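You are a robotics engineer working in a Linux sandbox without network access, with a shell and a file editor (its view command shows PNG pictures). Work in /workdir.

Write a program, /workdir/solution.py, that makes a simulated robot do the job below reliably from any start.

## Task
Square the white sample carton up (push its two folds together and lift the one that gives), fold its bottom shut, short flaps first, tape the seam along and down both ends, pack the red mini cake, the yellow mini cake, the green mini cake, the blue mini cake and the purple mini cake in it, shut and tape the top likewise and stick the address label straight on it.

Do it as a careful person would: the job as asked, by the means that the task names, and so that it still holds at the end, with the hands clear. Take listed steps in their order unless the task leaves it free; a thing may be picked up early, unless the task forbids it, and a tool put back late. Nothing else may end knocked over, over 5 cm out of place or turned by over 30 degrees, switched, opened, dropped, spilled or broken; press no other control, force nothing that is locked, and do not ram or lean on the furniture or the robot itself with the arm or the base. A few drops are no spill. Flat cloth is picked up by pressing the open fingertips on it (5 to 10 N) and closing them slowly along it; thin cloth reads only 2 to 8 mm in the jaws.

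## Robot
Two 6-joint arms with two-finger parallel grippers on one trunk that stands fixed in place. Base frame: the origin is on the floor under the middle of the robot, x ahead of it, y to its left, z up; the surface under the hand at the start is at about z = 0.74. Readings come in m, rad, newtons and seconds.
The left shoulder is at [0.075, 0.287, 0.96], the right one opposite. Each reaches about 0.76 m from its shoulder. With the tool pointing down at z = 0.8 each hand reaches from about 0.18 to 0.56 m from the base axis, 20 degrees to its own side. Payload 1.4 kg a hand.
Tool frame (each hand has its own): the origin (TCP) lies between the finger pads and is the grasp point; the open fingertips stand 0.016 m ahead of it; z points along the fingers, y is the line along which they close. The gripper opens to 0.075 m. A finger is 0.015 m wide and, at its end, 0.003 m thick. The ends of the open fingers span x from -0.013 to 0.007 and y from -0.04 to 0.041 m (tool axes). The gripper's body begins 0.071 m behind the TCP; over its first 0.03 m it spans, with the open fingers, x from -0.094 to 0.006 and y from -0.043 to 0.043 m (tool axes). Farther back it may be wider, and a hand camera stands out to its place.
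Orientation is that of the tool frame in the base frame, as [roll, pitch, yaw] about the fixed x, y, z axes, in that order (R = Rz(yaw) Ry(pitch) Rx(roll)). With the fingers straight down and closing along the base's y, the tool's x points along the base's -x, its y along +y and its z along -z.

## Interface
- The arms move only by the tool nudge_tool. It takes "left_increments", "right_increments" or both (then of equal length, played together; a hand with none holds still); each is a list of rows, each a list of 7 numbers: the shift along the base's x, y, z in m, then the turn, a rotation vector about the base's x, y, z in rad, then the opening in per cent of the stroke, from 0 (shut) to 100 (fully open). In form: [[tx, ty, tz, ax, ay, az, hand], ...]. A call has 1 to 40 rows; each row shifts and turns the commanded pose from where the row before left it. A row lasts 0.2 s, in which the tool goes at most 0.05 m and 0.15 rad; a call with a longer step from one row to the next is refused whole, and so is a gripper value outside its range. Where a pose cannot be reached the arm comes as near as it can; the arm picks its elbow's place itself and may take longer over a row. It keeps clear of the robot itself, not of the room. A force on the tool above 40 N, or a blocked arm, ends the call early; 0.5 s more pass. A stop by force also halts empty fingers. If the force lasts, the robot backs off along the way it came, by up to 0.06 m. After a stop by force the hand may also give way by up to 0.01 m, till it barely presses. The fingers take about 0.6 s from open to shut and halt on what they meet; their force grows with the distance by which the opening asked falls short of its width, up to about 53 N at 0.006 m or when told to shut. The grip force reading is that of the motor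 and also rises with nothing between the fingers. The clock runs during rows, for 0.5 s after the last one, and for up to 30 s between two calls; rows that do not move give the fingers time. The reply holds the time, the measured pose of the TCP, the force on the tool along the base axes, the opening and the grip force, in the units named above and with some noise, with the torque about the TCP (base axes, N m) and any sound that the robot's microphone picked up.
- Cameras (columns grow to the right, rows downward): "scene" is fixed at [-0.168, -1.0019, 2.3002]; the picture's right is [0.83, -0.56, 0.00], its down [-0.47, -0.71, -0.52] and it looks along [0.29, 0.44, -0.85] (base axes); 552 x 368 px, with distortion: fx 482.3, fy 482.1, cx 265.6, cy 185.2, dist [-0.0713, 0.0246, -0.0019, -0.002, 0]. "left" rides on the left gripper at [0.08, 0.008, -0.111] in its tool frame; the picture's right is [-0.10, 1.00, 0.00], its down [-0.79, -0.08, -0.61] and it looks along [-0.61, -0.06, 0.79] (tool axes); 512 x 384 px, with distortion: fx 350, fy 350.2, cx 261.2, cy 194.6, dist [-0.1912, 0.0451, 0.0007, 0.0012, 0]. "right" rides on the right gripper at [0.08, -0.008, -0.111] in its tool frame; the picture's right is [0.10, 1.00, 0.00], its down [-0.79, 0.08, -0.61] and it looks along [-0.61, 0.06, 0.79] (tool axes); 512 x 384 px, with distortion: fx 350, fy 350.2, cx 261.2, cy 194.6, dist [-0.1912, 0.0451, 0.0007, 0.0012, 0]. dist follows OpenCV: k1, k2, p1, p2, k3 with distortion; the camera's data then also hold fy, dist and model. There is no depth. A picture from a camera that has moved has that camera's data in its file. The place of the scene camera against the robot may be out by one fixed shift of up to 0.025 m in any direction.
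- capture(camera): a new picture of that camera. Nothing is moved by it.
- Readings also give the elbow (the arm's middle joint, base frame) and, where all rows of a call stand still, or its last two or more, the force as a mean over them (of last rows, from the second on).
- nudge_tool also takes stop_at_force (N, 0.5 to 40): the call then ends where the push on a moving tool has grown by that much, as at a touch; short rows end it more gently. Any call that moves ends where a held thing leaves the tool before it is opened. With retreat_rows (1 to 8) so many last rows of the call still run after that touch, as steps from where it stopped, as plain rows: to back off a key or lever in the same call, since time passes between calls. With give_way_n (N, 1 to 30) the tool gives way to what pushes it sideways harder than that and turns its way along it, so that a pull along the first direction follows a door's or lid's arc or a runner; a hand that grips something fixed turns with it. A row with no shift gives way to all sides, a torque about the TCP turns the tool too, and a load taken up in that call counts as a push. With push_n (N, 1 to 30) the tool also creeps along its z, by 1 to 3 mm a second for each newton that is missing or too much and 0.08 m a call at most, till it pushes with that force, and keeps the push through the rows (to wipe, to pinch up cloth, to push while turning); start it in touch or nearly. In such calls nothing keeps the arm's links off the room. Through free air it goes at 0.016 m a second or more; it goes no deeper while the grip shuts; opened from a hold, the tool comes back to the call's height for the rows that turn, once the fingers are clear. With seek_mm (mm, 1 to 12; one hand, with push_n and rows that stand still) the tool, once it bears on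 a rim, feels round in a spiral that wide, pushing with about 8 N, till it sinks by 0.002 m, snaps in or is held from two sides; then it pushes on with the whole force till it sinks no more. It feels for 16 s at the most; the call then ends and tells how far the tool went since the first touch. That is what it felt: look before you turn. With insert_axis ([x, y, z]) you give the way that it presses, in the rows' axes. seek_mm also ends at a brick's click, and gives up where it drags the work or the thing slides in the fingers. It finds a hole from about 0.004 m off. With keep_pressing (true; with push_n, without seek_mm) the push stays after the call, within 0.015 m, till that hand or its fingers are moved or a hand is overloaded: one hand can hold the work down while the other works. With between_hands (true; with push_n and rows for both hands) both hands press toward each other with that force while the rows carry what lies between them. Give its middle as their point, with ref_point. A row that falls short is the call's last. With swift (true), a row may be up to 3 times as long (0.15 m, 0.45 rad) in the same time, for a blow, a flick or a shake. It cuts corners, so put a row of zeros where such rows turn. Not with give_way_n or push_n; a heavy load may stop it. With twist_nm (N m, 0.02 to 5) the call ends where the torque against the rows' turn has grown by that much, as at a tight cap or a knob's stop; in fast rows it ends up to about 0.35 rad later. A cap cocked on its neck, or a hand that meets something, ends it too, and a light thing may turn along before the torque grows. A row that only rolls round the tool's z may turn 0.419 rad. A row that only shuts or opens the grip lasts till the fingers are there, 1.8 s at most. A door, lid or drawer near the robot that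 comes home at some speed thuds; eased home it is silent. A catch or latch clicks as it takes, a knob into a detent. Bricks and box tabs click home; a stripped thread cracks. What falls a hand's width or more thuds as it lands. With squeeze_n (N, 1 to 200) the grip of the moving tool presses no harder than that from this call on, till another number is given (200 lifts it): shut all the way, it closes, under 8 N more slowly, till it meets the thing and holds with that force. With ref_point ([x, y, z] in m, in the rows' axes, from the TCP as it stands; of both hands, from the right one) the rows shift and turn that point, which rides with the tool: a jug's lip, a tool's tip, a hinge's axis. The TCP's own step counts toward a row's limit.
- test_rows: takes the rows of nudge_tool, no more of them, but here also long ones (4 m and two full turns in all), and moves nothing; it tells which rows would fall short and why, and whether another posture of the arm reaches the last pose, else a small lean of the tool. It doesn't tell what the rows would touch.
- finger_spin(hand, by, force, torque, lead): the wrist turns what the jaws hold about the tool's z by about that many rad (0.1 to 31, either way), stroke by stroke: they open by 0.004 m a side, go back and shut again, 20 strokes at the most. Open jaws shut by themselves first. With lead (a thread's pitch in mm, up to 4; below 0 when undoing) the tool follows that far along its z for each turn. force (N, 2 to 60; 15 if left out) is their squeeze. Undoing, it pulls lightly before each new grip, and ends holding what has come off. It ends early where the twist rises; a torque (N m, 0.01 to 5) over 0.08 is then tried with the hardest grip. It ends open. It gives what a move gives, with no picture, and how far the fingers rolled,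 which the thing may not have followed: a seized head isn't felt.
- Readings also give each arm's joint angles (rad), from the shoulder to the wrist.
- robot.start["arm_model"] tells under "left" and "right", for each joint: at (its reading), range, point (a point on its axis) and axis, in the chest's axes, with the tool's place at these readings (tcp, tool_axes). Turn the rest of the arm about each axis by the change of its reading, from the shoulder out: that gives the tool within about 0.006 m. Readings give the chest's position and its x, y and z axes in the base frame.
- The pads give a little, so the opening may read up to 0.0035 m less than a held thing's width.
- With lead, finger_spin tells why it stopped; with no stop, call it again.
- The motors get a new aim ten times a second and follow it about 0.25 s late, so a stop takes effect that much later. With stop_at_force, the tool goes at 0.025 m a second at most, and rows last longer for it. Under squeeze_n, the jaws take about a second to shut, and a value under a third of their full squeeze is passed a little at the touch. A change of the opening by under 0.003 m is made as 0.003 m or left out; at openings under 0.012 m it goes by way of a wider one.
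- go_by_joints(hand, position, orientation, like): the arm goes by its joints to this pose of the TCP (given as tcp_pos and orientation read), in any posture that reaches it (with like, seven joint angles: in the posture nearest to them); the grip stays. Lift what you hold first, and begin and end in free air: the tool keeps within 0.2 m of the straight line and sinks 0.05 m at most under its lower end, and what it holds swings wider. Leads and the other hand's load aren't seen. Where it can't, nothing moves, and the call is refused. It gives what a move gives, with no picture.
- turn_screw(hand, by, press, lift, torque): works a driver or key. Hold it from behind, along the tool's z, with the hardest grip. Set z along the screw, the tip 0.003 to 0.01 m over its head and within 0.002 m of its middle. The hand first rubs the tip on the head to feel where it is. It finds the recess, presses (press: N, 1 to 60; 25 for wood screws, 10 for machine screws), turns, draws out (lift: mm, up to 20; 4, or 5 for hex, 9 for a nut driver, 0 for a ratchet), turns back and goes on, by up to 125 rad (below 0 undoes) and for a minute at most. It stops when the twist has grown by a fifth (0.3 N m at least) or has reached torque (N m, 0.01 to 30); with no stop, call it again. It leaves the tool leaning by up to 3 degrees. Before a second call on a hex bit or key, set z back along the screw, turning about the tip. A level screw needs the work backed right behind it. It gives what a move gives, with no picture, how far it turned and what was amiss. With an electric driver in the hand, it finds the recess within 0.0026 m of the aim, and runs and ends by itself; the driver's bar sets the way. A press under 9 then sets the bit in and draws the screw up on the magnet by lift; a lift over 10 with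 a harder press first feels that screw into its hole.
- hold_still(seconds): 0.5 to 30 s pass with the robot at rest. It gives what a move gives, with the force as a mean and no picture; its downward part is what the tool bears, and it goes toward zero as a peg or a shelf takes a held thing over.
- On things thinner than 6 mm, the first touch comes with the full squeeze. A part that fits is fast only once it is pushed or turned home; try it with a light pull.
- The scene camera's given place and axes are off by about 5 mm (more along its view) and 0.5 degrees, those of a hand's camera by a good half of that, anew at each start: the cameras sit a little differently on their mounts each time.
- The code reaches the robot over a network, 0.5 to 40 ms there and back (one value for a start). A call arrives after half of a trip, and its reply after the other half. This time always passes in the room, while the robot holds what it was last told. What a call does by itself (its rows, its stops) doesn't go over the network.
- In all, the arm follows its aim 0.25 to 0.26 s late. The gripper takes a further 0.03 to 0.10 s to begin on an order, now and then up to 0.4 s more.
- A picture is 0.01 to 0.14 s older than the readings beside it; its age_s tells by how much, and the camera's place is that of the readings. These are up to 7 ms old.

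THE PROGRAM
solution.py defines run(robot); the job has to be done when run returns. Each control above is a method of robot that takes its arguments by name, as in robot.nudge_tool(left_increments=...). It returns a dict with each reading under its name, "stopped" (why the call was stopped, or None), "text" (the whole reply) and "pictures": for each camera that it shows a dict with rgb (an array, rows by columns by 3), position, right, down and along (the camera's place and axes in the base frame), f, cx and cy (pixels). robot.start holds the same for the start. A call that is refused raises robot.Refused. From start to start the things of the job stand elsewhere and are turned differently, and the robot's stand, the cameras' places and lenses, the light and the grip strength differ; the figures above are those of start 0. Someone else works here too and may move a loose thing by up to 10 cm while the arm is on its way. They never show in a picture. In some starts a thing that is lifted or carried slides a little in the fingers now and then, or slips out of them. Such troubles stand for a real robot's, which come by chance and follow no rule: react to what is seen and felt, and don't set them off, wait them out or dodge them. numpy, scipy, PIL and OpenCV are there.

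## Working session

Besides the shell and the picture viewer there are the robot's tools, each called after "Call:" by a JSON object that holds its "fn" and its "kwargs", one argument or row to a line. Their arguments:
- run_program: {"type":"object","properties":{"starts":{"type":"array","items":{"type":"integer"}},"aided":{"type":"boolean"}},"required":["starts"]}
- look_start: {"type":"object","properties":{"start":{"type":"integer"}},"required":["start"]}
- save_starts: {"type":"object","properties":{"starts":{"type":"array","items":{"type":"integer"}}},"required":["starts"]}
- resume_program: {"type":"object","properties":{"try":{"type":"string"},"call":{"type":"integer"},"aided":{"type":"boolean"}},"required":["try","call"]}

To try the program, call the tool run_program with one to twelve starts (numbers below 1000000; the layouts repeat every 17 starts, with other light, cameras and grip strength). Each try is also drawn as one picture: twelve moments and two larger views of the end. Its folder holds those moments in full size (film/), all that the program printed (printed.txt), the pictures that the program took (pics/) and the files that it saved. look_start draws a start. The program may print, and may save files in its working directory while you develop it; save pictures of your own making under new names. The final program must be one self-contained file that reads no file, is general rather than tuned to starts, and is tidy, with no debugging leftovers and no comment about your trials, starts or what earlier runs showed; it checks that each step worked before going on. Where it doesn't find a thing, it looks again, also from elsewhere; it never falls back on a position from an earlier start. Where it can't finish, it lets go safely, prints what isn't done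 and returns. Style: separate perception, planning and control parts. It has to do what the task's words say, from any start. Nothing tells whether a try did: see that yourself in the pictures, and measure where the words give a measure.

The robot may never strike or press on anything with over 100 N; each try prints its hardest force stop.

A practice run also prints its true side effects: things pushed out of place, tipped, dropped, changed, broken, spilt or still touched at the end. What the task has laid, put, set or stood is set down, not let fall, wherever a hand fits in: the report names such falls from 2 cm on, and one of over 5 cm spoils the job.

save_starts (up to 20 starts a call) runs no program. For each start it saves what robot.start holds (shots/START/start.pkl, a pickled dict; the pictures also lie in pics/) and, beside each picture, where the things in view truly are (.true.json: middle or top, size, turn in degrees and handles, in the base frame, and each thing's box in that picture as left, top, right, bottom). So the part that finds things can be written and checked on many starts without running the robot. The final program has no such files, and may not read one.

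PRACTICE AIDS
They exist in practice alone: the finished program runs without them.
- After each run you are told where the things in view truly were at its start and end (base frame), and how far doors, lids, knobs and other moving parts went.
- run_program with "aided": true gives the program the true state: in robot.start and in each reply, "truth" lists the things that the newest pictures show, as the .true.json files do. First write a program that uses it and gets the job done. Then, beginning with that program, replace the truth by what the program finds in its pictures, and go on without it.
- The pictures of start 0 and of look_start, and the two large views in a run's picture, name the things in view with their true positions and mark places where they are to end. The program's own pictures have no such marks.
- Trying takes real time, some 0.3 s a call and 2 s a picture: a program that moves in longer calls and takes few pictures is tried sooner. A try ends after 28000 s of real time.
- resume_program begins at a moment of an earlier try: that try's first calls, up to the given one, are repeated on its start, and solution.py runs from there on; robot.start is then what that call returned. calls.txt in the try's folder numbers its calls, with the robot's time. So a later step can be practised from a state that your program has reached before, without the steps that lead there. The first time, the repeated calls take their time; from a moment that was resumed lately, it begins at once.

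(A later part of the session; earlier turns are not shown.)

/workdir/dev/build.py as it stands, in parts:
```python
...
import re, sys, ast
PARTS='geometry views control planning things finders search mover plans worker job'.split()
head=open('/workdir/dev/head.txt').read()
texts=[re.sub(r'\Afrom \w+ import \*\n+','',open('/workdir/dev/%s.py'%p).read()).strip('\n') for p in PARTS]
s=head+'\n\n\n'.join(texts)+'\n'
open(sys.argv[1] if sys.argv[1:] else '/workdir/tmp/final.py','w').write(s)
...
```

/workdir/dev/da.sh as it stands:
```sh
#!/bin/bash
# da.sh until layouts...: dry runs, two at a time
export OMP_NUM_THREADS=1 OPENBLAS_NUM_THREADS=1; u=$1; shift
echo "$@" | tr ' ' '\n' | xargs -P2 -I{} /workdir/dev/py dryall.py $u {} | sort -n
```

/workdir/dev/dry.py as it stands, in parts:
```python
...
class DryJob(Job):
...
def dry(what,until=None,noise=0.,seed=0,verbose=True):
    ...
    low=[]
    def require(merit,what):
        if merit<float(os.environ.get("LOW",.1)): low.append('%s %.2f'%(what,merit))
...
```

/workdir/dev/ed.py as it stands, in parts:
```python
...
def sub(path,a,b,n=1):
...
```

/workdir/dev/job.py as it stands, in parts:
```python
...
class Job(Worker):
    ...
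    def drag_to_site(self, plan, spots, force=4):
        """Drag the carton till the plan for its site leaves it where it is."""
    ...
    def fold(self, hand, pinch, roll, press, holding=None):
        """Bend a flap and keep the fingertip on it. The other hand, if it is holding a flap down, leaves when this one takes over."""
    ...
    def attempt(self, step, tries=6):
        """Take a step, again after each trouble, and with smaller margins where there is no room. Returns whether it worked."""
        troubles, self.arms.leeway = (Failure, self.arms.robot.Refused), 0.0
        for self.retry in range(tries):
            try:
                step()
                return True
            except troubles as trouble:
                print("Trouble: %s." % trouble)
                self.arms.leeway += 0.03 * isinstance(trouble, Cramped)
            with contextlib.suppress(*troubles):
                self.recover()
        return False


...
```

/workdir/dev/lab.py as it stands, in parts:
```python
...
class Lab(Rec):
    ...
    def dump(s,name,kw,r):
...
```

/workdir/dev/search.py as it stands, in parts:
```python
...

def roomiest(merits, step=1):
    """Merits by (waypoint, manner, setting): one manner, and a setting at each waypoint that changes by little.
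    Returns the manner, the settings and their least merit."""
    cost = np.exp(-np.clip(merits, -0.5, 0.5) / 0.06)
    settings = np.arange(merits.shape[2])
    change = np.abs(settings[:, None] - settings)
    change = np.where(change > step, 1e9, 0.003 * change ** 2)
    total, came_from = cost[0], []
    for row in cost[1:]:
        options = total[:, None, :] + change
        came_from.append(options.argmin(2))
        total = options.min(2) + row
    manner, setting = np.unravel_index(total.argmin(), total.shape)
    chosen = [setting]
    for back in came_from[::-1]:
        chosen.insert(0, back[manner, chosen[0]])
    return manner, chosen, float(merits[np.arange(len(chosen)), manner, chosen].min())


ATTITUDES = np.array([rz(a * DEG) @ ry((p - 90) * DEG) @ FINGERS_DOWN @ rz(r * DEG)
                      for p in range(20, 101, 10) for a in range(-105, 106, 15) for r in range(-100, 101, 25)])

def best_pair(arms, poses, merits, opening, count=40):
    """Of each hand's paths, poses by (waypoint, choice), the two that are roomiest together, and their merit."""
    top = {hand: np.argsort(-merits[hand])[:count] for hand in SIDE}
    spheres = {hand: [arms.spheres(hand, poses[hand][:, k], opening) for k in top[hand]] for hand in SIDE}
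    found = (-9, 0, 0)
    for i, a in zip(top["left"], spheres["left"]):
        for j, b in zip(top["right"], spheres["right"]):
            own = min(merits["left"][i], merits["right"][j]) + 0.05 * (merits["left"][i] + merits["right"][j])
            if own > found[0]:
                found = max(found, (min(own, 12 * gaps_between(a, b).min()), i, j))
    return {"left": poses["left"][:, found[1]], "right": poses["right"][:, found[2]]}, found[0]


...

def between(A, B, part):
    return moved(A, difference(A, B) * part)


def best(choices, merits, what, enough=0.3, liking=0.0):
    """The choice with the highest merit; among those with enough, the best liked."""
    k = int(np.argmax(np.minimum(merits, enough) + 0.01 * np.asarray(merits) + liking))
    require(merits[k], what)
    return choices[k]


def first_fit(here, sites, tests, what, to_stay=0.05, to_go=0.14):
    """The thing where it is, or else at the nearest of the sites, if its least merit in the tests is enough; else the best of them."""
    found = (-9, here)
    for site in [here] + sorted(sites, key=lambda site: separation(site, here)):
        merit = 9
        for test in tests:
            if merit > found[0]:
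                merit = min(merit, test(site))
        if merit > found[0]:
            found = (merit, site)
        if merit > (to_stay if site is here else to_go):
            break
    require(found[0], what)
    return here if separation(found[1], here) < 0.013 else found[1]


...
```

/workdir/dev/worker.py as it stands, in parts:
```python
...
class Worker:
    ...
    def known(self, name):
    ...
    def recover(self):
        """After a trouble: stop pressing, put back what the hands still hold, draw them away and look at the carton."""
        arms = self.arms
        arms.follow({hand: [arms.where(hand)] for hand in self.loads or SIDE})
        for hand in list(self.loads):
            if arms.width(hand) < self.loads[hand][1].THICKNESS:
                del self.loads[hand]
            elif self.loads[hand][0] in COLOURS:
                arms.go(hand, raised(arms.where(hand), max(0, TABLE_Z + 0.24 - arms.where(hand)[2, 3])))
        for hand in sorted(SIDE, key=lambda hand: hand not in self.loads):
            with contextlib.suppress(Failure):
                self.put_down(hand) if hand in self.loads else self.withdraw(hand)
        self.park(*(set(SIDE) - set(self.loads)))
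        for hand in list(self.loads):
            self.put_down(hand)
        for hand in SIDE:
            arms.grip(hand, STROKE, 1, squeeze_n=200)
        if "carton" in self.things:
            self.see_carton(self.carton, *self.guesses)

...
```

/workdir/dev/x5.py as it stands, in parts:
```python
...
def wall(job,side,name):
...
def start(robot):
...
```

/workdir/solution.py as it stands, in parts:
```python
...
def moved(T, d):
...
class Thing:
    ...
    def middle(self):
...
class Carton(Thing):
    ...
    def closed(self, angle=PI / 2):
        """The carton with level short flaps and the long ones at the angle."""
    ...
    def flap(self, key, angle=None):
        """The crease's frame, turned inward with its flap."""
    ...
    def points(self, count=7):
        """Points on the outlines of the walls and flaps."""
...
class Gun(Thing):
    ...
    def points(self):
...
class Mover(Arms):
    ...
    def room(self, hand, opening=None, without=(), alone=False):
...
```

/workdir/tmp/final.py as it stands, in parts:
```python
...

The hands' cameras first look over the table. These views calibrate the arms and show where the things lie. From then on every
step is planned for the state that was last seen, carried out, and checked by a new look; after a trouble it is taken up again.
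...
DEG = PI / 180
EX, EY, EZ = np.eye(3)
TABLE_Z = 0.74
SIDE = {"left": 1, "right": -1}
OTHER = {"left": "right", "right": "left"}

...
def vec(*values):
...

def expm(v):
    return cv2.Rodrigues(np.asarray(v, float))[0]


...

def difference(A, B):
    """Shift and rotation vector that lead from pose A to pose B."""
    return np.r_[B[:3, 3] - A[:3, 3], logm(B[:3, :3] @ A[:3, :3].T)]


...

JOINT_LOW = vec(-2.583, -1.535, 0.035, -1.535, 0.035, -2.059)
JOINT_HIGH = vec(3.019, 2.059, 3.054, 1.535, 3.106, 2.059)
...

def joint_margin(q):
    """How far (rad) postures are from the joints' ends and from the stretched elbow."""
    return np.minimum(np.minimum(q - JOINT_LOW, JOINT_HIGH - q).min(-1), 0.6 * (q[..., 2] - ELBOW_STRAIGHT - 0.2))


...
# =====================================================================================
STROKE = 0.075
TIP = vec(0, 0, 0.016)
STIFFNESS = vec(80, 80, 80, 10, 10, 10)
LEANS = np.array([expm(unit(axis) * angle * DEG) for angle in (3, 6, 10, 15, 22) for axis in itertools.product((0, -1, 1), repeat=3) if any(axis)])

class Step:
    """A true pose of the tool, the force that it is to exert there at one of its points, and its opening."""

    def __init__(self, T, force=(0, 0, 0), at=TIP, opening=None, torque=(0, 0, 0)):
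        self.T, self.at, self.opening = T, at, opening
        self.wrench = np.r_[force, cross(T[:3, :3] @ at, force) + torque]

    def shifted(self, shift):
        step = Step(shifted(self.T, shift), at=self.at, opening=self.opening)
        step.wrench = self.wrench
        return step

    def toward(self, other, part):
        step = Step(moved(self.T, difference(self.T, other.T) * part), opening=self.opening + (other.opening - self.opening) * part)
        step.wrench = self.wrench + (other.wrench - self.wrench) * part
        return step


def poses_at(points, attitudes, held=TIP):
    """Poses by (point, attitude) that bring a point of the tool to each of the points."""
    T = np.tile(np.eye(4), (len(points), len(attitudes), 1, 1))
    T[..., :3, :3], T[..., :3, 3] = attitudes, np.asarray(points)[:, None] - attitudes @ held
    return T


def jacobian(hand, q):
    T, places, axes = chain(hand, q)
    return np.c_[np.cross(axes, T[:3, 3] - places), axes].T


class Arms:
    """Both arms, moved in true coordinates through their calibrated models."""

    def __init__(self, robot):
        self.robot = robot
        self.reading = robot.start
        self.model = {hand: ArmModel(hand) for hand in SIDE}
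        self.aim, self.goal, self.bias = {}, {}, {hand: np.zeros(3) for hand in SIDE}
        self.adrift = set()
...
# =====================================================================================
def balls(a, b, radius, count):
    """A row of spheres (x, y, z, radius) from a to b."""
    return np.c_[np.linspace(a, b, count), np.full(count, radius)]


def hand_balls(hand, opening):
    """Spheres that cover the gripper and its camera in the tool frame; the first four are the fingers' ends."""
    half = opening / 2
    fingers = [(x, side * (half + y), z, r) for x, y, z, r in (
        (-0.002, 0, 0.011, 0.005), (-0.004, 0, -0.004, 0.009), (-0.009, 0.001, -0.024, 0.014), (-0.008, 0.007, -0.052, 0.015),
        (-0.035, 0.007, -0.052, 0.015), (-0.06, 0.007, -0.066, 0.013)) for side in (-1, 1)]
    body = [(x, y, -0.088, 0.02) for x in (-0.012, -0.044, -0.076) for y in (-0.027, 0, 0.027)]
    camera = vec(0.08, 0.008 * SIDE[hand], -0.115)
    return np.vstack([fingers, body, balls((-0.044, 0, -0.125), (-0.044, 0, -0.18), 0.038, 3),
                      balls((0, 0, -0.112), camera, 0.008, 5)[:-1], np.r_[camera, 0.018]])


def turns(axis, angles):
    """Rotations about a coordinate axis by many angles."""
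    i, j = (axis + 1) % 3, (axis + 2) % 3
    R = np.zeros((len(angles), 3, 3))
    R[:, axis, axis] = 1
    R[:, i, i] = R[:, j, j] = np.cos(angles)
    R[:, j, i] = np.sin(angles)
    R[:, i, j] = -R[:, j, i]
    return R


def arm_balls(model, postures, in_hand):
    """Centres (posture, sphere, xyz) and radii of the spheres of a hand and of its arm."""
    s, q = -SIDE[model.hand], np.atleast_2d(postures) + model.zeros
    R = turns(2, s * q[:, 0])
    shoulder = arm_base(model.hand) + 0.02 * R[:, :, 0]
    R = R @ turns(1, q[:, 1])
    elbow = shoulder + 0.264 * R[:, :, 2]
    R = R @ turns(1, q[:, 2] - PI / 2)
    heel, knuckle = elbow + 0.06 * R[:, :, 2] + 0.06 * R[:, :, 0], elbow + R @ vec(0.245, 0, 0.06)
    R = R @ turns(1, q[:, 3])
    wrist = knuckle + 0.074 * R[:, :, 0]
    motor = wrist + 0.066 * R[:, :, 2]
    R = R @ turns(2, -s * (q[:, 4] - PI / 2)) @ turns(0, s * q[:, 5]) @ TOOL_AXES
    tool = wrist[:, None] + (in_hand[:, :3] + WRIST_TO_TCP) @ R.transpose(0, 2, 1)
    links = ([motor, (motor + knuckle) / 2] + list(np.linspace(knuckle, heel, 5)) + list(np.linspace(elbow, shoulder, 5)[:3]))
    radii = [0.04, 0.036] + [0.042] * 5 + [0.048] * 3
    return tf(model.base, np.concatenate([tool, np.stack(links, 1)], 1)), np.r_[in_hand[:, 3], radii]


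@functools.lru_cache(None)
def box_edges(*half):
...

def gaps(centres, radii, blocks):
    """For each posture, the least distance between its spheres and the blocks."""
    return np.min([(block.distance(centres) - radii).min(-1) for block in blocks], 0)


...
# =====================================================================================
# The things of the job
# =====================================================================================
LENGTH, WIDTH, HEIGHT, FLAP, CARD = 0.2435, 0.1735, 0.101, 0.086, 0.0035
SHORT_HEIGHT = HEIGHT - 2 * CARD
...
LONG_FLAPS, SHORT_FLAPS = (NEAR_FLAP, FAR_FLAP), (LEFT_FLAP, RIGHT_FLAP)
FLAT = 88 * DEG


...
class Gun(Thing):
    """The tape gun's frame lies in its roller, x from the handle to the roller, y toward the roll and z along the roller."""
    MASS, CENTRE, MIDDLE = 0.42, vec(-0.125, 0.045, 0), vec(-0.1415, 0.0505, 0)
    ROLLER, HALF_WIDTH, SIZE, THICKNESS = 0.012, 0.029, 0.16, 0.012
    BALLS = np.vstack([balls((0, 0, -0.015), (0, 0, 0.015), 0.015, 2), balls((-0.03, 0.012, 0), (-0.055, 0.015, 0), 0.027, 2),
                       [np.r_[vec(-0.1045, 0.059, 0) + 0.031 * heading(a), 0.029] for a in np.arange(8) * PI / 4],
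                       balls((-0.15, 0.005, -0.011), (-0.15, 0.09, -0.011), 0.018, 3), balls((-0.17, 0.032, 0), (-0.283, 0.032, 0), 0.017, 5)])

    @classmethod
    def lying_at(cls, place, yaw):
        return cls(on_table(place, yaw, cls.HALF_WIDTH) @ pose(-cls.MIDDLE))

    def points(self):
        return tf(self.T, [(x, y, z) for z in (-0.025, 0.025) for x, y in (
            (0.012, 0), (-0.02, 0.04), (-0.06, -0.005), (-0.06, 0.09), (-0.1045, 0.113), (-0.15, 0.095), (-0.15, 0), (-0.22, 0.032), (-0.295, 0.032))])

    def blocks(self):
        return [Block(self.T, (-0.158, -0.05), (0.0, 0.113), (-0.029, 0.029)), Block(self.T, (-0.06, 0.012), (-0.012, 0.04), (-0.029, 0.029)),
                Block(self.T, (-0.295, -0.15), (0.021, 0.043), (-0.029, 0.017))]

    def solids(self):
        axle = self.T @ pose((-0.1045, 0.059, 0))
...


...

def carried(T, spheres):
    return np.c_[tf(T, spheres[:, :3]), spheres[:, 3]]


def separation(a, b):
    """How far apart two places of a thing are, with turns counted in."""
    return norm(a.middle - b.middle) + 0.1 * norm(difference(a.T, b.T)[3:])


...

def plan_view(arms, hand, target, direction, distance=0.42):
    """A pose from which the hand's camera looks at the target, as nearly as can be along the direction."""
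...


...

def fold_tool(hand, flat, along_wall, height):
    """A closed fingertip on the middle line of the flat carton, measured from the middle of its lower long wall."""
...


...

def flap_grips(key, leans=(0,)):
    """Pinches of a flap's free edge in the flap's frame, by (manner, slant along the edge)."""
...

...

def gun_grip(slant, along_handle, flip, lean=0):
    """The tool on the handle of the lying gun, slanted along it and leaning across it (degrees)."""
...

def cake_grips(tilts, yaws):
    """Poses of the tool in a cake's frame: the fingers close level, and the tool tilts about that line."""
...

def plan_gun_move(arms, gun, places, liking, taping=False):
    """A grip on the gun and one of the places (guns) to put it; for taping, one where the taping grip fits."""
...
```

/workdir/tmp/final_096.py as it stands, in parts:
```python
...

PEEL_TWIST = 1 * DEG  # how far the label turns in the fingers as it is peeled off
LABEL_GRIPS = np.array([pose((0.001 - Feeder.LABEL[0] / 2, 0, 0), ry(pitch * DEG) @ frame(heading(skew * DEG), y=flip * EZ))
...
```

```bash
cd /workdir/dev; cat finders.py; cat survey.py | head -12; head -1 views.py things.py control.py geometry.py; grep -n "import" dry.py dryall.py lab.py lab2.py pv.py | cut -c1-150
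```

```text
from things import *


# =====================================================================================
# Perception: finding the things
# =====================================================================================
COLOURS = ("red", "yellow", "green", "blue", "purple")
HUES = {"red": (0, 14, 0.5), "brown": (30, 9, 0.56), "yellow": (47, 9, 0.56), "green": (100, 32, 0.3),
        "blue": (225, 18, 0.52), "purple": (302, 26, 0.33), "wood": (35, 14, 0.18), "tape": (32, 11, 0.38)}
WOOD = vec(0.96, 0.85, 0.72)
SOUGHT = {"gun": Gun.lying_at((0, 0), 0), "carton": lying_carton((0, 0), -PI / 2, FLAT), "feeder": Feeder(on_table((0, 0), 0, Feeder.HEIGHT)),
          **{colour: Cake(on_table((0, 0)), colour) for colour in COLOURS}}


class Palette:
    """What white looks like to a hand's camera, by the wood and the white card on the table, and which pixels the open gripper covers."""

    def __init__(self, views):
        grid = plane_grid(on_table((0, 0)), (0.3, 0.7), (-0.8, 0.4), 0.01)
        rgb = np.concatenate([view.sample(view.rgb, view.project(grid)).reshape(-1, 3) for view in views]) + 1.0
        rgb = rgb[rgb[:, 0] > 100]
        hues = rgb / rgb[:, 1:2]

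        def like(colour, within=0.04):
            return np.linalg.norm(hues / colour * colour[1] - 1, axis=1) < within

        wood = max(rgb[::len(rgb) // 150], key=lambda wood: like(wood).sum() + like(wood / WOOD).sum())
        self.white = np.median(rgb[like(wood, 0.08)], 0) / WOOD
        value = np.sort([(view.rgb / self.white).max(2) for view in views], 0)
        dark = cv2.morphologyEx(((value[-2] < 0.5) & (value[-4] < 0.4)).astype(np.uint8), cv2.MORPH_CLOSE, np.ones((15, 15)))
        self.gripper = cv2.dilate(dark, np.ones((9, 9))) > 0


class Evidence:
    """What the pixels of a view say about colours and edges. Dark pixels on the spheres (of the other arm) say nothing."""

    def __init__(self, view, palette, spheres=None, on_wood=None):
        self.view, self.maps = view, {}
        self.rgb = cv2.GaussianBlur((view.rgb / palette.white).astype(np.float32), (0, 0), 0.7)
        height, width = self.rgb.shape[:2]
        pixels = np.mgrid[1.5:height:4, 1.5:width:4][::-1].transpose(1, 2, 0)
        rays = view.rays(pixels.reshape(-1, 2))
        rays /= np.linalg.norm(rays, axis=1)[:, None]

        def as_image(values):
            return cv2.resize(values.reshape(pixels.shape[:2]).astype(np.float32), (width, height))

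        hidden = palette.gripper
        if spheres is not None:
            centres, radii = spheres[0][0] - view.eye, spheres[1] + 0.008
            behind = (rays @ centres.T > np.sqrt(np.maximum((centres ** 2).sum(1) - radii ** 2, 0))).any(1)
            hidden = hidden | (cv2.dilate(as_image(behind) * (self.rgb.max(2) < 0.5), np.ones((9, 9))) > 0)
        self.known = np.pad(~hidden[3:-3, 3:-3], 3).astype(np.float32)
        ground = view.eye + rays * ((TABLE_Z - view.eye[2]) / np.minimum(rays[:, 2:], -1e-6))
        self.on_wood = 1.0 if on_wood is None else as_image(on_wood(ground))

    def colour(self, name):
        """An image that is 1 where the view speaks for this colour and -1 where it speaks against it."""
        if name not in self.maps:
            hue, saturation, value = cv2.split(cv2.cvtColor(self.rgb, cv2.COLOR_RGB2HSV))
            if name == "white":
                pale = saturation < 0.18
                verdict = np.where(pale, 0.15 + 0.85 * self.on_wood, np.minimum(self.colour("brown"), 0)) * (value > 0.28)
            elif name == "black":
                verdict = np.where((value < 0.45) & (saturation * value < 0.15), 1, -1)
            else:
                middle, spread, least = HUES[name]
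                verdict = np.where((np.abs(wrap(hue - middle, 360)) < spread) & (saturation > least) & (saturation * value > 0.07), 1, -1)
            self.maps[name] = (verdict * self.known).astype(np.float32)
        return self.maps[name]

    def shades(self, blur):
        """Brightness, warmth and greenness, blurred."""
        if blur not in self.maps:
            mixture = np.array([[0.3, 0.4, 0.3], [1.5, 0, -1.5], [-0.75, 1.5, -0.75]], np.float32)
            self.maps[blur] = cv2.GaussianBlur(cv2.transform(np.log(self.rgb + 0.08), mixture), (0, 0), blur)
        return self.maps[blur]

    def colour_at(self, name, points):
        """The verdicts on a colour at points given by (row, column, xyz)."""
        return self.view.sample(self.colour(name), self.view.project(points))

    def edges_at(self, pieces, blur):
        """How clearly pieces of edge, given by (row, column, end, xyz), show; below 0 where they do not."""
        ends = self.view.project(pieces).astype(np.float32)
        first, along = ends[:, :, 0], ends[:, :, 1] - ends[:, :, 0]
        across = along[..., ::-1] * np.float32([1, -1]) * (blur / (np.linalg.norm(along, axis=-1, keepdims=True) + 1e-6))
        spots = [first + part * along for part in (0.15, 0.5, 0.85)]
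        steps = np.array([self.view.sample(self.shades(blur), uv + across) - self.view.sample(self.shades(blur), uv - across) for uv in spots])
        contrast = np.maximum(np.linalg.norm(steps.mean(0), axis=-1) - 0.7 * np.sqrt(steps.var(0).sum(-1)), 0)
        return (contrast / (contrast + 0.12) - 0.2) * self.view.sample(self.known, spots[0]) * self.view.sample(self.known, spots[2])


class Outline:
    """Spots on the faces and pieces of the edges of a thing that can be seen from an eye."""
    EDGE_WIDTH = 0.04

    def __init__(self, thing, eye, solids=None, count=26):
        solids = solids or thing.solids()
        step = 2 * thing.SIZE / count
        screen = pose(thing.middle, frame(thing.middle - eye, x=(0.31, 0.53, 0.17)))
        rays = plane_grid(screen, (-thing.SIZE, thing.SIZE), (-thing.SIZE, thing.SIZE), step).reshape(-1, 3) - eye
        pieces = np.concatenate([solid.edges() for solid in solids])
        reach = np.array([solid.hit(eye, np.r_[rays, pieces.mean(1) - eye]) for solid in solids])
        nearest, colours = reach.min(0), np.array([solid.colour for solid in solids])[reach[:, :len(rays)].argmin(0)]
        self.pieces, nearest = pieces[nearest[len(rays):] > 0.998], nearest[:len(rays)]
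        self.spots = {colour: eye + rays[chosen] * nearest[chosen, None] for colour in set(colours)
                      for chosen in [(colours == colour) & np.isfinite(nearest)] if chosen.any()}
        self.area = step ** 2
        ends = (self.pieces - eye) @ screen[:3, :3]
        ends = ends[..., :2] / ends[..., 2:]
        length = np.linalg.norm(ends[:, 1] - ends[:, 0], axis=1) + 1e-9
        along, offset = (ends[:, 1] - ends[:, 0]) / length[:, None], ends.mean(1)[:, None] - ends.mean(1)
        overlap = ((along @ along.T) ** 8 * np.exp(-((offset * along[:, ::-1] * (1, -1)).sum(2) / 0.012) ** 2)
                   * np.maximum(1 - np.abs((offset * along).sum(2)) / length, 0))
        self.edge_areas = self.EDGE_WIDTH * np.minimum(length * norm(thing.middle - eye), 0.04) / np.maximum(overlap.sum(1), 1)

    def agreement(self, evidence, moves, blur=None):
        """For each of the moves, the area (m2) of the thing that the evidence then speaks for; with a blur, edges count too."""
        def after(points):
            return (points.reshape(-1, 3) @ moves[:, :3, :3].transpose(0, 2, 1) + moves[:, None, :3, 3]).reshape(len(moves), *points.shape)

        total = self.area * sum(evidence.colour_at(colour, after(spots)).sum(1) for colour, spots in self.spots.items())
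        if blur and len(self.pieces):
            total = total + evidence.edges_at(after(self.pieces), blur) @ self.edge_areas
        return total


def slides(about, xs, ys, angles):
    """All moves along the table by these shifts and turns."""
    x, y, angle = (values.ravel() for values in np.meshgrid(xs, ys, angles))
    moves = np.tile(np.eye(4), (len(x), 1, 1))
    moves[:, :3, :3] = turns(2, angle)
    moves[:, :3, 3] = about - moves[:, :3, :3] @ about + np.c_[x, y, 0 * x]
    return moves


def around(reach, step):
    return np.arange(-round(reach / step), round(reach / step) + 1) * step


def agreement(thing, evidences, blur, moves=np.eye(4)[None]):
    solids = thing.solids()
    return sum(Outline(thing, evidence.view.eye, solids).agreement(evidence, moves, blur) for evidence in evidences)


def nudged(thing, evidences, step, blur):
    """The thing slid to the nearest place where it agrees best with the pictures."""
    for _ in range(3):
        steps = around(2 * step, step)
        moves = slides(thing.middle, steps, steps, steps / (0.6 * thing.SIZE) if thing.TURN else [0])
        last, thing = thing, thing.moved_to(moves[agreement(thing, evidences, blur, moves).argmax()] @ thing.T)
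        if separation(last, thing) < 1.9 * step:
            break
    return thing


def rough_places(thing, evidences, reach, turn, count, eye=None, free=None):
    """The likeliest distinct places of a thing, by colours alone, within a reach (x, y) and a turn of where it is thought to be."""
    step = 0.008 + 0.04 * thing.SIZE
    moves = slides(thing.middle, around(reach[0], step), around(reach[1], step), around(turn, step / (0.6 * thing.SIZE)))
    if free:
        moves = moves[free((moves @ np.r_[thing.middle, 1])[:, :3])]
    scores = np.zeros(len(moves))
    for evidence in evidences:
        outline = Outline(thing, evidence.view.eye if eye is None else eye, count=18)
        shown = np.flatnonzero(evidence.view.shows(evidence.view.project((moves @ np.r_[thing.middle, 1])[:, :3]), -80))
        for chosen in np.array_split(shown, len(shown) // 2000 + 1) if len(shown) else ():
            scores[chosen] += outline.agreement(evidence, moves[chosen])
    marks, places = np.concatenate([moves @ np.r_[thing.middle + 0.5 * thing.SIZE * side * EX, 1] for side in (-1, 1)], 1), []
    for _ in range(count):
        places.append(thing.moved_to(moves[scores.argmax()] @ thing.T))
        scores[np.linalg.norm(marks - marks[scores.argmax()], axis=1) < 3 * step] = -9
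    return places


def likeness(thing, evidences, shown=0.6):
    """The share of a thing's surface that has its colours, of what the pictures show; that counts as no less than `shown` of one view."""
    spots = [(evidence, colour, points[None]) for evidence in evidences for colour, points in Outline(thing, evidence.view.eye).spots.items()]
    fitting = np.concatenate([evidence.colour_at(colour, points)[0] > 0 for evidence, colour, points in spots])
    visible = sum(evidence.view.sample(evidence.known, evidence.view.project(points)).sum() for evidence, _, points in spots)
    return fitting.sum() / max(visible, shown * len(fitting) / len(evidences))


def find(thing, evidences, reach=0.12, turn=35 * DEG, shown=0.6):
    """A rigid thing near where it is thought to be, or None."""
    found = rough_places(thing, evidences, (reach, reach), min(turn, thing.TURN), 2)
    for step, blur in ((0.004, 3), (0.001, 1.2)):
        found = [nudged(thing, evidences, step, blur) for thing in found]
    thing = max(found, key=lambda thing: agreement(thing, evidences, 1.2))
    return thing if likeness(thing, evidences, shown) > 0.6 else None


def find_nose(nose, grip, evidences):
    """The nose of the gun in the hand, or None. Between the fingers the gun may lean about their closing line, and slide."""
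    for reach, step, blur in ((0.03, 0.003, 3), (0.004, 0.001, 1.2)):
        plane = nose.T @ pose(grip[:3, 3], rx(PI / 2))
        moves = plane @ slides(vec(0, 0, 0), around(reach, step), [0], around(reach, step) / grip[0, 3]) @ inv(plane)
        nose = nose.moved_to(moves[agreement(nose, evidences, blur, moves).argmax()] @ nose.T)
    return nose if likeness(nose, evidences, 0.3) > 0.6 else None


def seam_offset(carton, evidences):
    """How far to the side of its known place the right end of the seam shows, which is the camera's own error."""
    seen = nudged(nudged(carton, evidences, 0.002, 2), evidences, 0.001, 1.3)
    return np.clip(tf(inv(carton.T), seen.at(END, 0, 0))[1], -0.006, 0.006) * carton.T[:3, 1]


def reshaped(carton, expected, evidences, reach, turn, step, blur):
    """The carton with the shear and the flap angles, within a reach of its own, that agree best with the pictures."""
    def worth(variant):
        surprise = sum(abs(variant.flaps[key] - expected.flaps[key]) for key in variant.flaps) + abs(variant.shear - expected.shear)
        return agreement(variant, evidences, blur) - 0.002 * surprise

    if carton.shut:
        return nudged(carton.closed(), evidences, step, blur)
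    shears = np.unique(np.minimum(carton.shear + around(reach / 2.5, turn / 1.5), FLAT))
    carton = max((nudged(carton.sheared(shear), evidences, step, blur) for shear in shears), key=worth)
    for key in () if carton.shear > 60 * DEG else LONG_FLAPS + SHORT_FLAPS:
        angles = np.unique(np.clip(carton.flaps[key] + around(reach, turn), -60 * DEG, (80 if key in LONG_FLAPS else 104) * DEG))
        carton = max((carton.folded({key: angle}) for angle in angles), key=worth)
    return nudged(carton, evidences, step, blur)


def find_carton(guesses, evidences):
    """The carton, starting from guesses of its state; the first is the likeliest."""
    results = []
    for guess in guesses:
        found = [nudged(carton, evidences, 0.006, 4) for carton in [guess] + rough_places(guess, evidences, (0.13, 0.13), 35 * DEG, 2)]
        carton = max(found, key=lambda carton: agreement(carton, evidences, 4))
        for reach, turn, step, blur in ((48, 8, 0.004, 3), (32, 4, 0.002, 2), (4, 2, 0.001, 1.3)):
            carton = reshaped(carton, guess, evidences, reach * DEG, turn * DEG, step, blur)
        results.append(carton)
    return max(results, key=lambda carton: agreement(carton, evidences, 1.3) + 0.005 * (carton is results[0])
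               + 0.05 * carton.shut * taped_share(carton, evidences, -0.115, 0.115))


def find_border(evidences, T, reach, turn, half_length, inner, outer):
    """The frame, near T, of a straight border on the table with one colour (name, sign) behind it and another before it."""
    moves = T @ slides(vec(0, 0, 0), around(reach[0], 0.005), around(reach[1], 0.02), around(turn, 0.004 / half_length))
    band = np.array([(x, y, 0, 1) for x in (0.003, 0.012, 0.03) for y in np.linspace(-half_length, half_length, 14)])
    scores = 0
    for (colour, sign), side in ((inner, 1), (outer, -1)):
        points = ((band * (side, 1, 1, 1)) @ moves.transpose(0, 2, 1))[..., :3]
        scores = scores + sign * np.tanh(sum(evidence.colour_at(colour, points) for evidence in evidences) / 2).sum(1)
    return moves[scores.argmax()]


def showing(evidences, point):
    return [evidence for evidence in evidences if evidence.view.shows(evidence.view.project(point), -30)]


def has_left(thing, evidence):
    """Whether bare wood shows where a thing is thought to be."""
    spots = Outline(thing, evidence.view.eye).spots
    return np.concatenate([(evidence.colour_at("wood", points[None]) > 0) & (evidence.colour_at(colour, points[None]) < 0)
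                           for colour, points in spots.items()], 1).mean() > 0.45


def edge_fit(thing, evidences):
    """How clearly, on average, the edges of a thing show at about the place where it is thought to be; near 0 if it is not there."""
    thing, total, shown = nudged(thing, evidences, 0.002, 3), 0, 0
    for evidence in evidences:
        outline = Outline(thing, evidence.view.eye)
        clearness = evidence.edges_at(outline.pieces[None], 2)[0]
        total, shown = total + clearness @ outline.edge_areas, shown + (clearness != 0) @ outline.edge_areas
    return total / max(shown, 0.02)


def find_moved(things, evidences):
    """Those of the named things that have left their places and show elsewhere."""
    moved_things = {}
    for name, thing in things.items():
        views = [evidence for evidence in evidences if has_left(thing, evidence)]
        found = find(thing, views, shown=0.8) if views else None
        if found and separation(found, thing) > 0.02:
            moved_things[name] = found
    return moved_things


def stays(thing, evidences):
    """Whether what little the pictures show of a thing is where it is thought to be."""
    return likeness(thing, evidences, 0.05) > 0.6


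def handle_outline(T, evidence):
    """Where red shows on and around the handle of a gun at T."""
    return evidence.colour_at("red", plane_grid(T @ pose(0.016 * EZ), (-0.31, -0.12), (0.01, 0.056), 0.001)) > 0


def find_anywhere(thing, evidences, bench, others):
    """A rigid thing anywhere on the bench beside the other things, from views of the whole table, or None."""
    def free(points):
        return np.all([np.abs(bench.inside(points) - 0.3) < 0.3] + [block.distance(points) > 0.018 for other in others for block in other.blocks()], 0)

    thing = thing.moved_to(shifted(thing.T, np.r_[vec(0.48, -0.2) - thing.middle[:2], 0]))
    places = rough_places(thing, evidences, (0.32, 0.68), thing.TURN, 3 if thing.TURN else 6, thing.middle + 2 * EZ, free)
    found = [find(place, showing(evidences, place.middle), 0.02, 10 * DEG) for place in places if showing(evidences, place.middle)]
    return max((thing for thing in found if thing and free(thing.middle)),
               key=lambda thing: agreement(thing, showing(evidences, thing.middle), 1.2), default=None)


def find_things(evidences):
    """Whatever views of the whole table show of the things as they are laid out for the job."""
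    bench = Bench(find_border(evidences, on_table((0.28, -0.2)), (0.2, 0), 16 * DEG, 0.55, ("wood", 1), ("wood", -1)))
    board = Board(find_border(evidences, bench.T @ pose((0.52, 0, 0)), (0.08, 0.22), 12 * DEG, 0.2, ("white", 1), ("wood", 1)))
    things = {"bench": bench, "board": board}
    for name, thing in SOUGHT.items():
        thing = find_anywhere(thing, evidences, bench, things.values())
        if thing:
            things[name] = thing
    return things


def share(colour, evidences, T, x_range, y_range):
    """The share of a rectangle in the xy plane of T that has the colour, in the view from its z side that shows most of that.
    Up to half of the rectangle may be hidden."""
    grid = plane_grid(T, x_range, y_range, 0.003)
    return max([(evidence.colour_at(colour, grid) > 0).mean() / max(evidence.view.sample(evidence.known, evidence.view.project(grid)).mean(), 0.5)
                for evidence in evidences if unit(evidence.view.eye - T[:3, 3]) @ T[:3, 2] > 0.2], default=0)


def holds(carton, colour, evidences):
    """Whether the top of a cake shows inside the open carton."""
    return share(colour, evidences, carton.T @ pose((FLOOR + 0.035) * EZ), (-0.115, 0.115), (-0.08, 0.08)) > 0.015


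def shows_label(T, evidences):
    return share("white", evidences, T, (-0.02, 0.05), (-0.03, 0.03)) > 0.4


def taped_share(carton, evidences, first, last):
    """The share of the seam between two places along it on which tape shows."""
    return share("tape", evidences, carton.T @ pose(TOP * EZ), (first, last), (-0.007, 0.008))


def taped_depth(carton, evidences, side):
    """How far the tape reaches down an end wall."""
    wall = carton.T @ pose((side * END, 0, TOP), frame(side * EX, x=-EZ))
    depths = np.arange(0.015, 0.05, 0.003)
    return next((depth for depth in depths if share("tape", evidences, wall, (depth, depth + 0.001), (-0.05, 0.05)) < 0.25), depths[-1])
from control import *
==> views.py <==
from geometry import *

==> things.py <==
from planning import *

==> control.py <==
from views import *

==> geometry.py <==
import contextlib
dry.py:2:from drive import *
dry.py:3:import drive, lab
dry.py:48:    import search, plans
dryall.py:2:from dry import *
lab.py:2:import pickle, json, os, sys, traceback
lab.py:3:from survey import *
lab.py:4:from rec import Rec, rundir, load
lab2.py:1:from lab import *
lab2.py:2:from mover import *
lab2.py:7:        import layouts
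pv.py:2:from drive import *
pv.py:3:import finders as F
```

```bash
cd /workdir/dev; export OMP_NUM_THREADS=1 OPENBLAS_NUM_THREADS=1; mkdir -p old/v096; cp *.py head.txt old/v096/
cat > /tmp/e.py <<'E'
import re, ast
D='/workdir/dev/'
src={p:open(D+'old/v096/'+p+'.py').read() for p in 'geometry views control planning things finders search mover plans worker job'.split()}
def take(mod,start,end):
    """cut from the line that begins with start up to the line that begins with end"""
    s=src[mod]; a=re.search('^'+re.escape(start),s,re.M).start(); b=re.compile('^'+re.escape(end),re.M).search(s,a+1).start() if end else len(s)
    src[mod]=s[:a]+s[b:]; return s[a:b].strip('\n')+'\n\n\n'
def before(mod,start,text):
    s=src[mod]; a=re.search('^'+re.escape(start),s,re.M).start(); src[mod]=s[:a]+text+s[a:]
def rep(mod,a,b):
    assert src[mod].count(a)==1,(mod,a); src[mod]=src[mod].replace(a,b)
def header(t): return '# '+'='*85+'\n# '+t+'\n# '+'='*85+'\n'
def part(t): return ('# ---- '+t+' ').ljust(87,'-')+'\n'
# geometry
before('geometry','def expm',take('planning','def turns','def arm_balls'))
before('geometry','def difference',take('control','def poses_at','def jacobian'))
before('geometry','JOINT_LOW =',take('search','def between','def best(')+part('the arms'))
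before('geometry','def joint_margin',take('control','def jacobian','class Arms'))
rep('control','STROKE = 0.075\nTIP = vec(0, 0, 0.016)\n','')
rep('geometry','TABLE_Z = 0.74\n','TABLE_Z = 0.74\nSTROKE, TIP = 0.075, 0.016 * EZ\n')
# things
before('things','LENGTH, WIDTH',take('planning','def balls','def hand_balls')+take('things','def carried','def separation')+take('planning','@functools.lru_cache','def gaps(')+part('the things of the job'))
rep('things','# The things of the job\n','# Shapes, and the things that are made of them\n')
line='COLOURS = ("red", "yellow", "green", "blue", "purple")\n'
rep('finders',line,''); rep('things','FLAT = 88 * DEG\n','FLAT = 88 * DEG\n'+line)
# planning
att=take('search','ATTITUDES =','def best_pair')
before('search','def roomiest',header('Planning: choosing among poses')+att+take('search','def require','def ') if re.search(r'def require.*\ndef ',src['search'],re.S) else header('Planning: choosing among poses')+att+take('search','def require',None))
before('search','def roomiest',take('search','def best(','def first_fit')+take('search','def first_fit','def ' if re.search(r'def first_fit.*\ndef ',src['search'],re.S) else None))
step=take('control','class Step','class Arms')
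before('plans','def plan_view',step)
before('plans','def fold_tool',part('squaring, standing up and turning over'))
before('plans','def flap_grips',part('flaps'))
gun=take('plans','def gun_grip','def cake_grips')
before('plans','def cake_grips',part('cakes'))
before('plans','PEEL_TWIST',part('label'))
before('plans','def plan_gun_move',part('tape gun')+gun)
order='geometry things views finders planning search plans control mover worker job'.split()
for prev,mod in zip(order,order[1:]):
    src[mod]=re.sub(r'\Afrom \w+ import \*\n+','from %s import *\n\n\n'%prev,src[mod])
for mod in order: open(D+mod+'.py','w').write(src[mod].rstrip('\n')+'\n')
E
./py /tmp/e.py; sed -i "s/^PARTS=.*/PARTS='geometry things views finders planning search plans control mover worker job'.split()/" build.py
./py build.py /workdir/tmp/final.py
cat > /tmp/same.py <<'E'
import ast,sys
a,b=({ast.dump(n):n for n in ast.parse(open(f).read()).body} for f in sys.argv[1:3])
for k in set(a)^set(b): print('-' if k in a else '+',ast.unparse({**a,**b}[k]).split('\n')[0])
E
./py /tmp/same.py /workdir/tmp/final_096.py /workdir/tmp/final.py; ./py -c "exec(open('/workdir/tmp/final.py').read()); print('imports')"; grep -n "^# [A-Z-]" /workdir/tmp/final.py; grep -n "^def \|^[A-Z]" search.py | cut -c1-80; sed -n 44,56p dry.py | cut -c1-220
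```

```text
unused: []
twice: set() lines 2963 longest 161
- STROKE = 0.075
- TIP = vec(0, 0, 0.016)
+ STROKE, TIP = (0.075, 0.016 * EZ)
imports
19:# Geometry and arm kinematics
168:# ---- the arms -----------------------------------------------------------------------
279:# Shapes, and the things that are made of them
369:# ---- the things of the job ----------------------------------------------------------
601:# Perception: pictures and self-calibration
805:# Perception: finding the things
1144:# Planning: clearances and paths
1265:# Planning: choosing among poses
1380:# Planning: the motions of each step
1447:# ---- squaring, standing up and turning over -----------------------------------------
1574:# ---- flaps --------------------------------------------------------------------------
1681:# ---- cakes --------------------------------------------------------------------------
1749:# ---- label --------------------------------------------------------------------------
1778:# ---- tape gun -----------------------------------------------------------------------
1884:# Control: moving the arms
2176:# Control: looking at the things and handling the loose ones
2461:# Control: the steps of the job
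7:ATTITUDES = np.array([rz(a * DEG) @ ry((p - 90) * DEG) @ FINGERS_DOWN @ rz(r *
11:def require(merit, what):
16:def best(choices, merits, what, enough=0.3, liking=0.0):
23:def first_fit(here, sites, tests, what, to_stay=0.05, to_go=0.14):
39:def roomiest(merits, step=1):
58:def best_pair(arms, poses, merits, opening, count=40):
71:def smoothest(poses, merits, turn=0.45, stiffness=0.3):
90:def smoothest_pair(arms, poses, merits, opening, **options):
106:def apart(arms, hand, poses, opening, spheres):
112:def kept_apart(arms, hand, poses, merits, opening, spheres):
    J.confirm=W.confirm=lambda *a: None
    low=[]
    def require(merit,what):
        if merit<float(os.environ.get("LOW",.1)): low.append('%s %.2f'%(what,merit))
    import search, plans
    J.require=W.require=search.require=plans.require=require
    Arms.where=lambda s,h: s.aimed(h) if h in s.goal else s.model[h].true_pose(s.joints(h))
    Arms.width=lambda s,h: .022 if h in job.loads and job.loads[h][0]=='gun' else .05
    if isinstance(what,str):
        d=Dry(pickle.load(open(what,'rb'))['reading']); job=DryJob(d); load_checkpoint(job,d,what); d.T=dict(job.arms.aim)
    else:
        d=Dry(pickle.load(open('/workdir/shots/3/start.pkl','rb'))); job=DryJob(d); job.things.update(what); job.stage=1; job.arms.swing({h:[PARK[h]] for h in SIDE})
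    job.noise,job.rnd,job.pics=noise,np.random.default_rng(seed),0; out=[]
```

```bash
cd /workdir/dev; export OMP_NUM_THREADS=1 OPENBLAS_NUM_THREADS=1
cat > /tmp/e.py <<'E'
from ed import *
import re
def doc(path,name,text):
    s=open(path).read(); m=re.search(r'^( *)def %s\(.*\):\n'%name,s,re.M); assert m,name
    assert '"""' not in s[m.end():].split('\n')[0],name
    open(path,'w').write(s[:m.end()]+m[1]+'    """'+text+'"""\n'+s[m.end():])
for n,t in dict(on_fold="Check that the right fingertip has not sunk inside the arc of the fold.",
    square="Square the lying carton up, holding it over for longer each time that it springs back too far.",
    stand_up="Roll the lying carton by its upper flap onto its far end, which is `foot` from its middle.",
    lay_down="Tip the upside-down carton onto its far wall.",
    turn_over="Stand the carton on its taped bottom.",
    fold_alone="Fold a flap to the last angle (degrees) with one hand, hold it there for some seconds and let it spring back.",
    slide_to="Bring the standing carton to a site: a shut one by its top, an open one by a flap.",
    pack="Set a cake down in the carton with the right hand; one that is out of that hand's reach is fetched nearer first.",
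    stick_label="Lay the label along the seam and press it on from end to end.").items(): doc('job.py',n,t)
for n,t in dict(known="A thing as it was last seen; one that has been lost is looked for.",
    see="Take a close look at a thing, and another if it has moved.",
    view_from="Bring the hands' cameras to where they see the target.",
    lift="Raise the named thing, on which the hand has just closed.",
    move_cake="Set a cake on a free spot clear of the zone's points.",
    check_seat="The taping grip has to be exact: compare the handle's outlines before and after the lift.",
    move_gun="Carry the gun to the best liked of the places that have room.",
    return_gun="Lay the gun back where it was first taken.").items(): doc('worker.py',n,t)
sub('job.py','''        arms = self.arms
        self.drag_to_site(plan_labelling_site''','''        arms = self.arms
        self.known("feeder")
        self.drag_to_site(plan_labelling_site''')
sub('job.py','''        troubles, self.arms.leeway = (Failure, self.arms.robot.Refused), 0.0
''','''        troubles = Failure, self.arms.robot.Refused, ValueError  # the last: a search with nothing to choose from
        self.arms.leeway = 0.0
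''')
E
./py /tmp/e.py; ./py build.py /workdir/solution.py; time ./da.sh - 5 11; ./py -c "exec(open('/workdir/solution.py').read()); print('imports')"; ./py -m pyflakes /workdir/solution.py 2>&1 | head; grep -n -i "open(\|start [0-9]\|trial\|debug\|earlier\|run [0-9]" /workdir/solution.py; grep -n "#" /workdir/solution.py | grep -v "# ===\|# ---\|^[0-9]*:# "
cp /workdir/solution.py /workdir/tmp/final_097.py
```

```text
unused: []
twice: set() lines 2982 longest 161
5 gun [ 0.6  -0.64] -17 carton [ 0.55 -0.24] -110 1044s upend: drag the carton 0.07 | bottom: slide the carton 0.08 | yellow: pack the yellow cake 0.09
11 gun [ 0.51 -0.68] 17 carton [ 0.56 -0.27] -116 1029s bottom: take the tape gun 0.06; slide the carton 0.08 | yellow: pack the yellow cake 0.09 | green: pack the green cake 0.10 | home: move the tape gun 0.09
imports
python3.13: No module named pyflakes
1202:        if near.any():  # the robot guards its trunk by the arm as it reads it
1382:PADS_DOWN = ATTITUDES[(ATTITUDES[:, 2, 2] < -0.55) & (ATTITUDES[:, 2, 0] < 0.6)]  # at other leans the smooth finger touches first
1750:PEEL_TWIST = 1 * DEG  # how far the label turns in the fingers as it is peeled off
1826:    # roller x, z; least and most raise of the handle; force along x, z
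1852:UNDER_WAY, HAND_OVER = 5, 12  # the points of that path from which the tape has taken hold, and at which the left hand steps aside
1854:GRIP_GIVE, ROLLER_DRIFT = 0.004, 0.004  # how far the gun gives way upward and sideways as it presses on the top
1899:        self.barred = {hand: [] for hand in SIDE}  # postures at which the robot has guarded its body
2083:        self.leeway = 0.0  # merit that is granted to every pose
2202:        self.seen = []      # the evidence of the last look
2203:        self.guesses = []   # states in which the present motion may leave the carton
2204:        self.loads = {}     # for a hand that holds something: its name, the thing where it lay, and the tool's pose in its frame
2909:        self.go("left", pinch)  # takes the strain off the joints, which the closing fingers would shake loose
2962:        troubles = Failure, self.arms.robot.Refused, ValueError  # the last: a search with nothing to choose from
real	0m40.130s
user	1m16.521s
sys	0m0.679s
```

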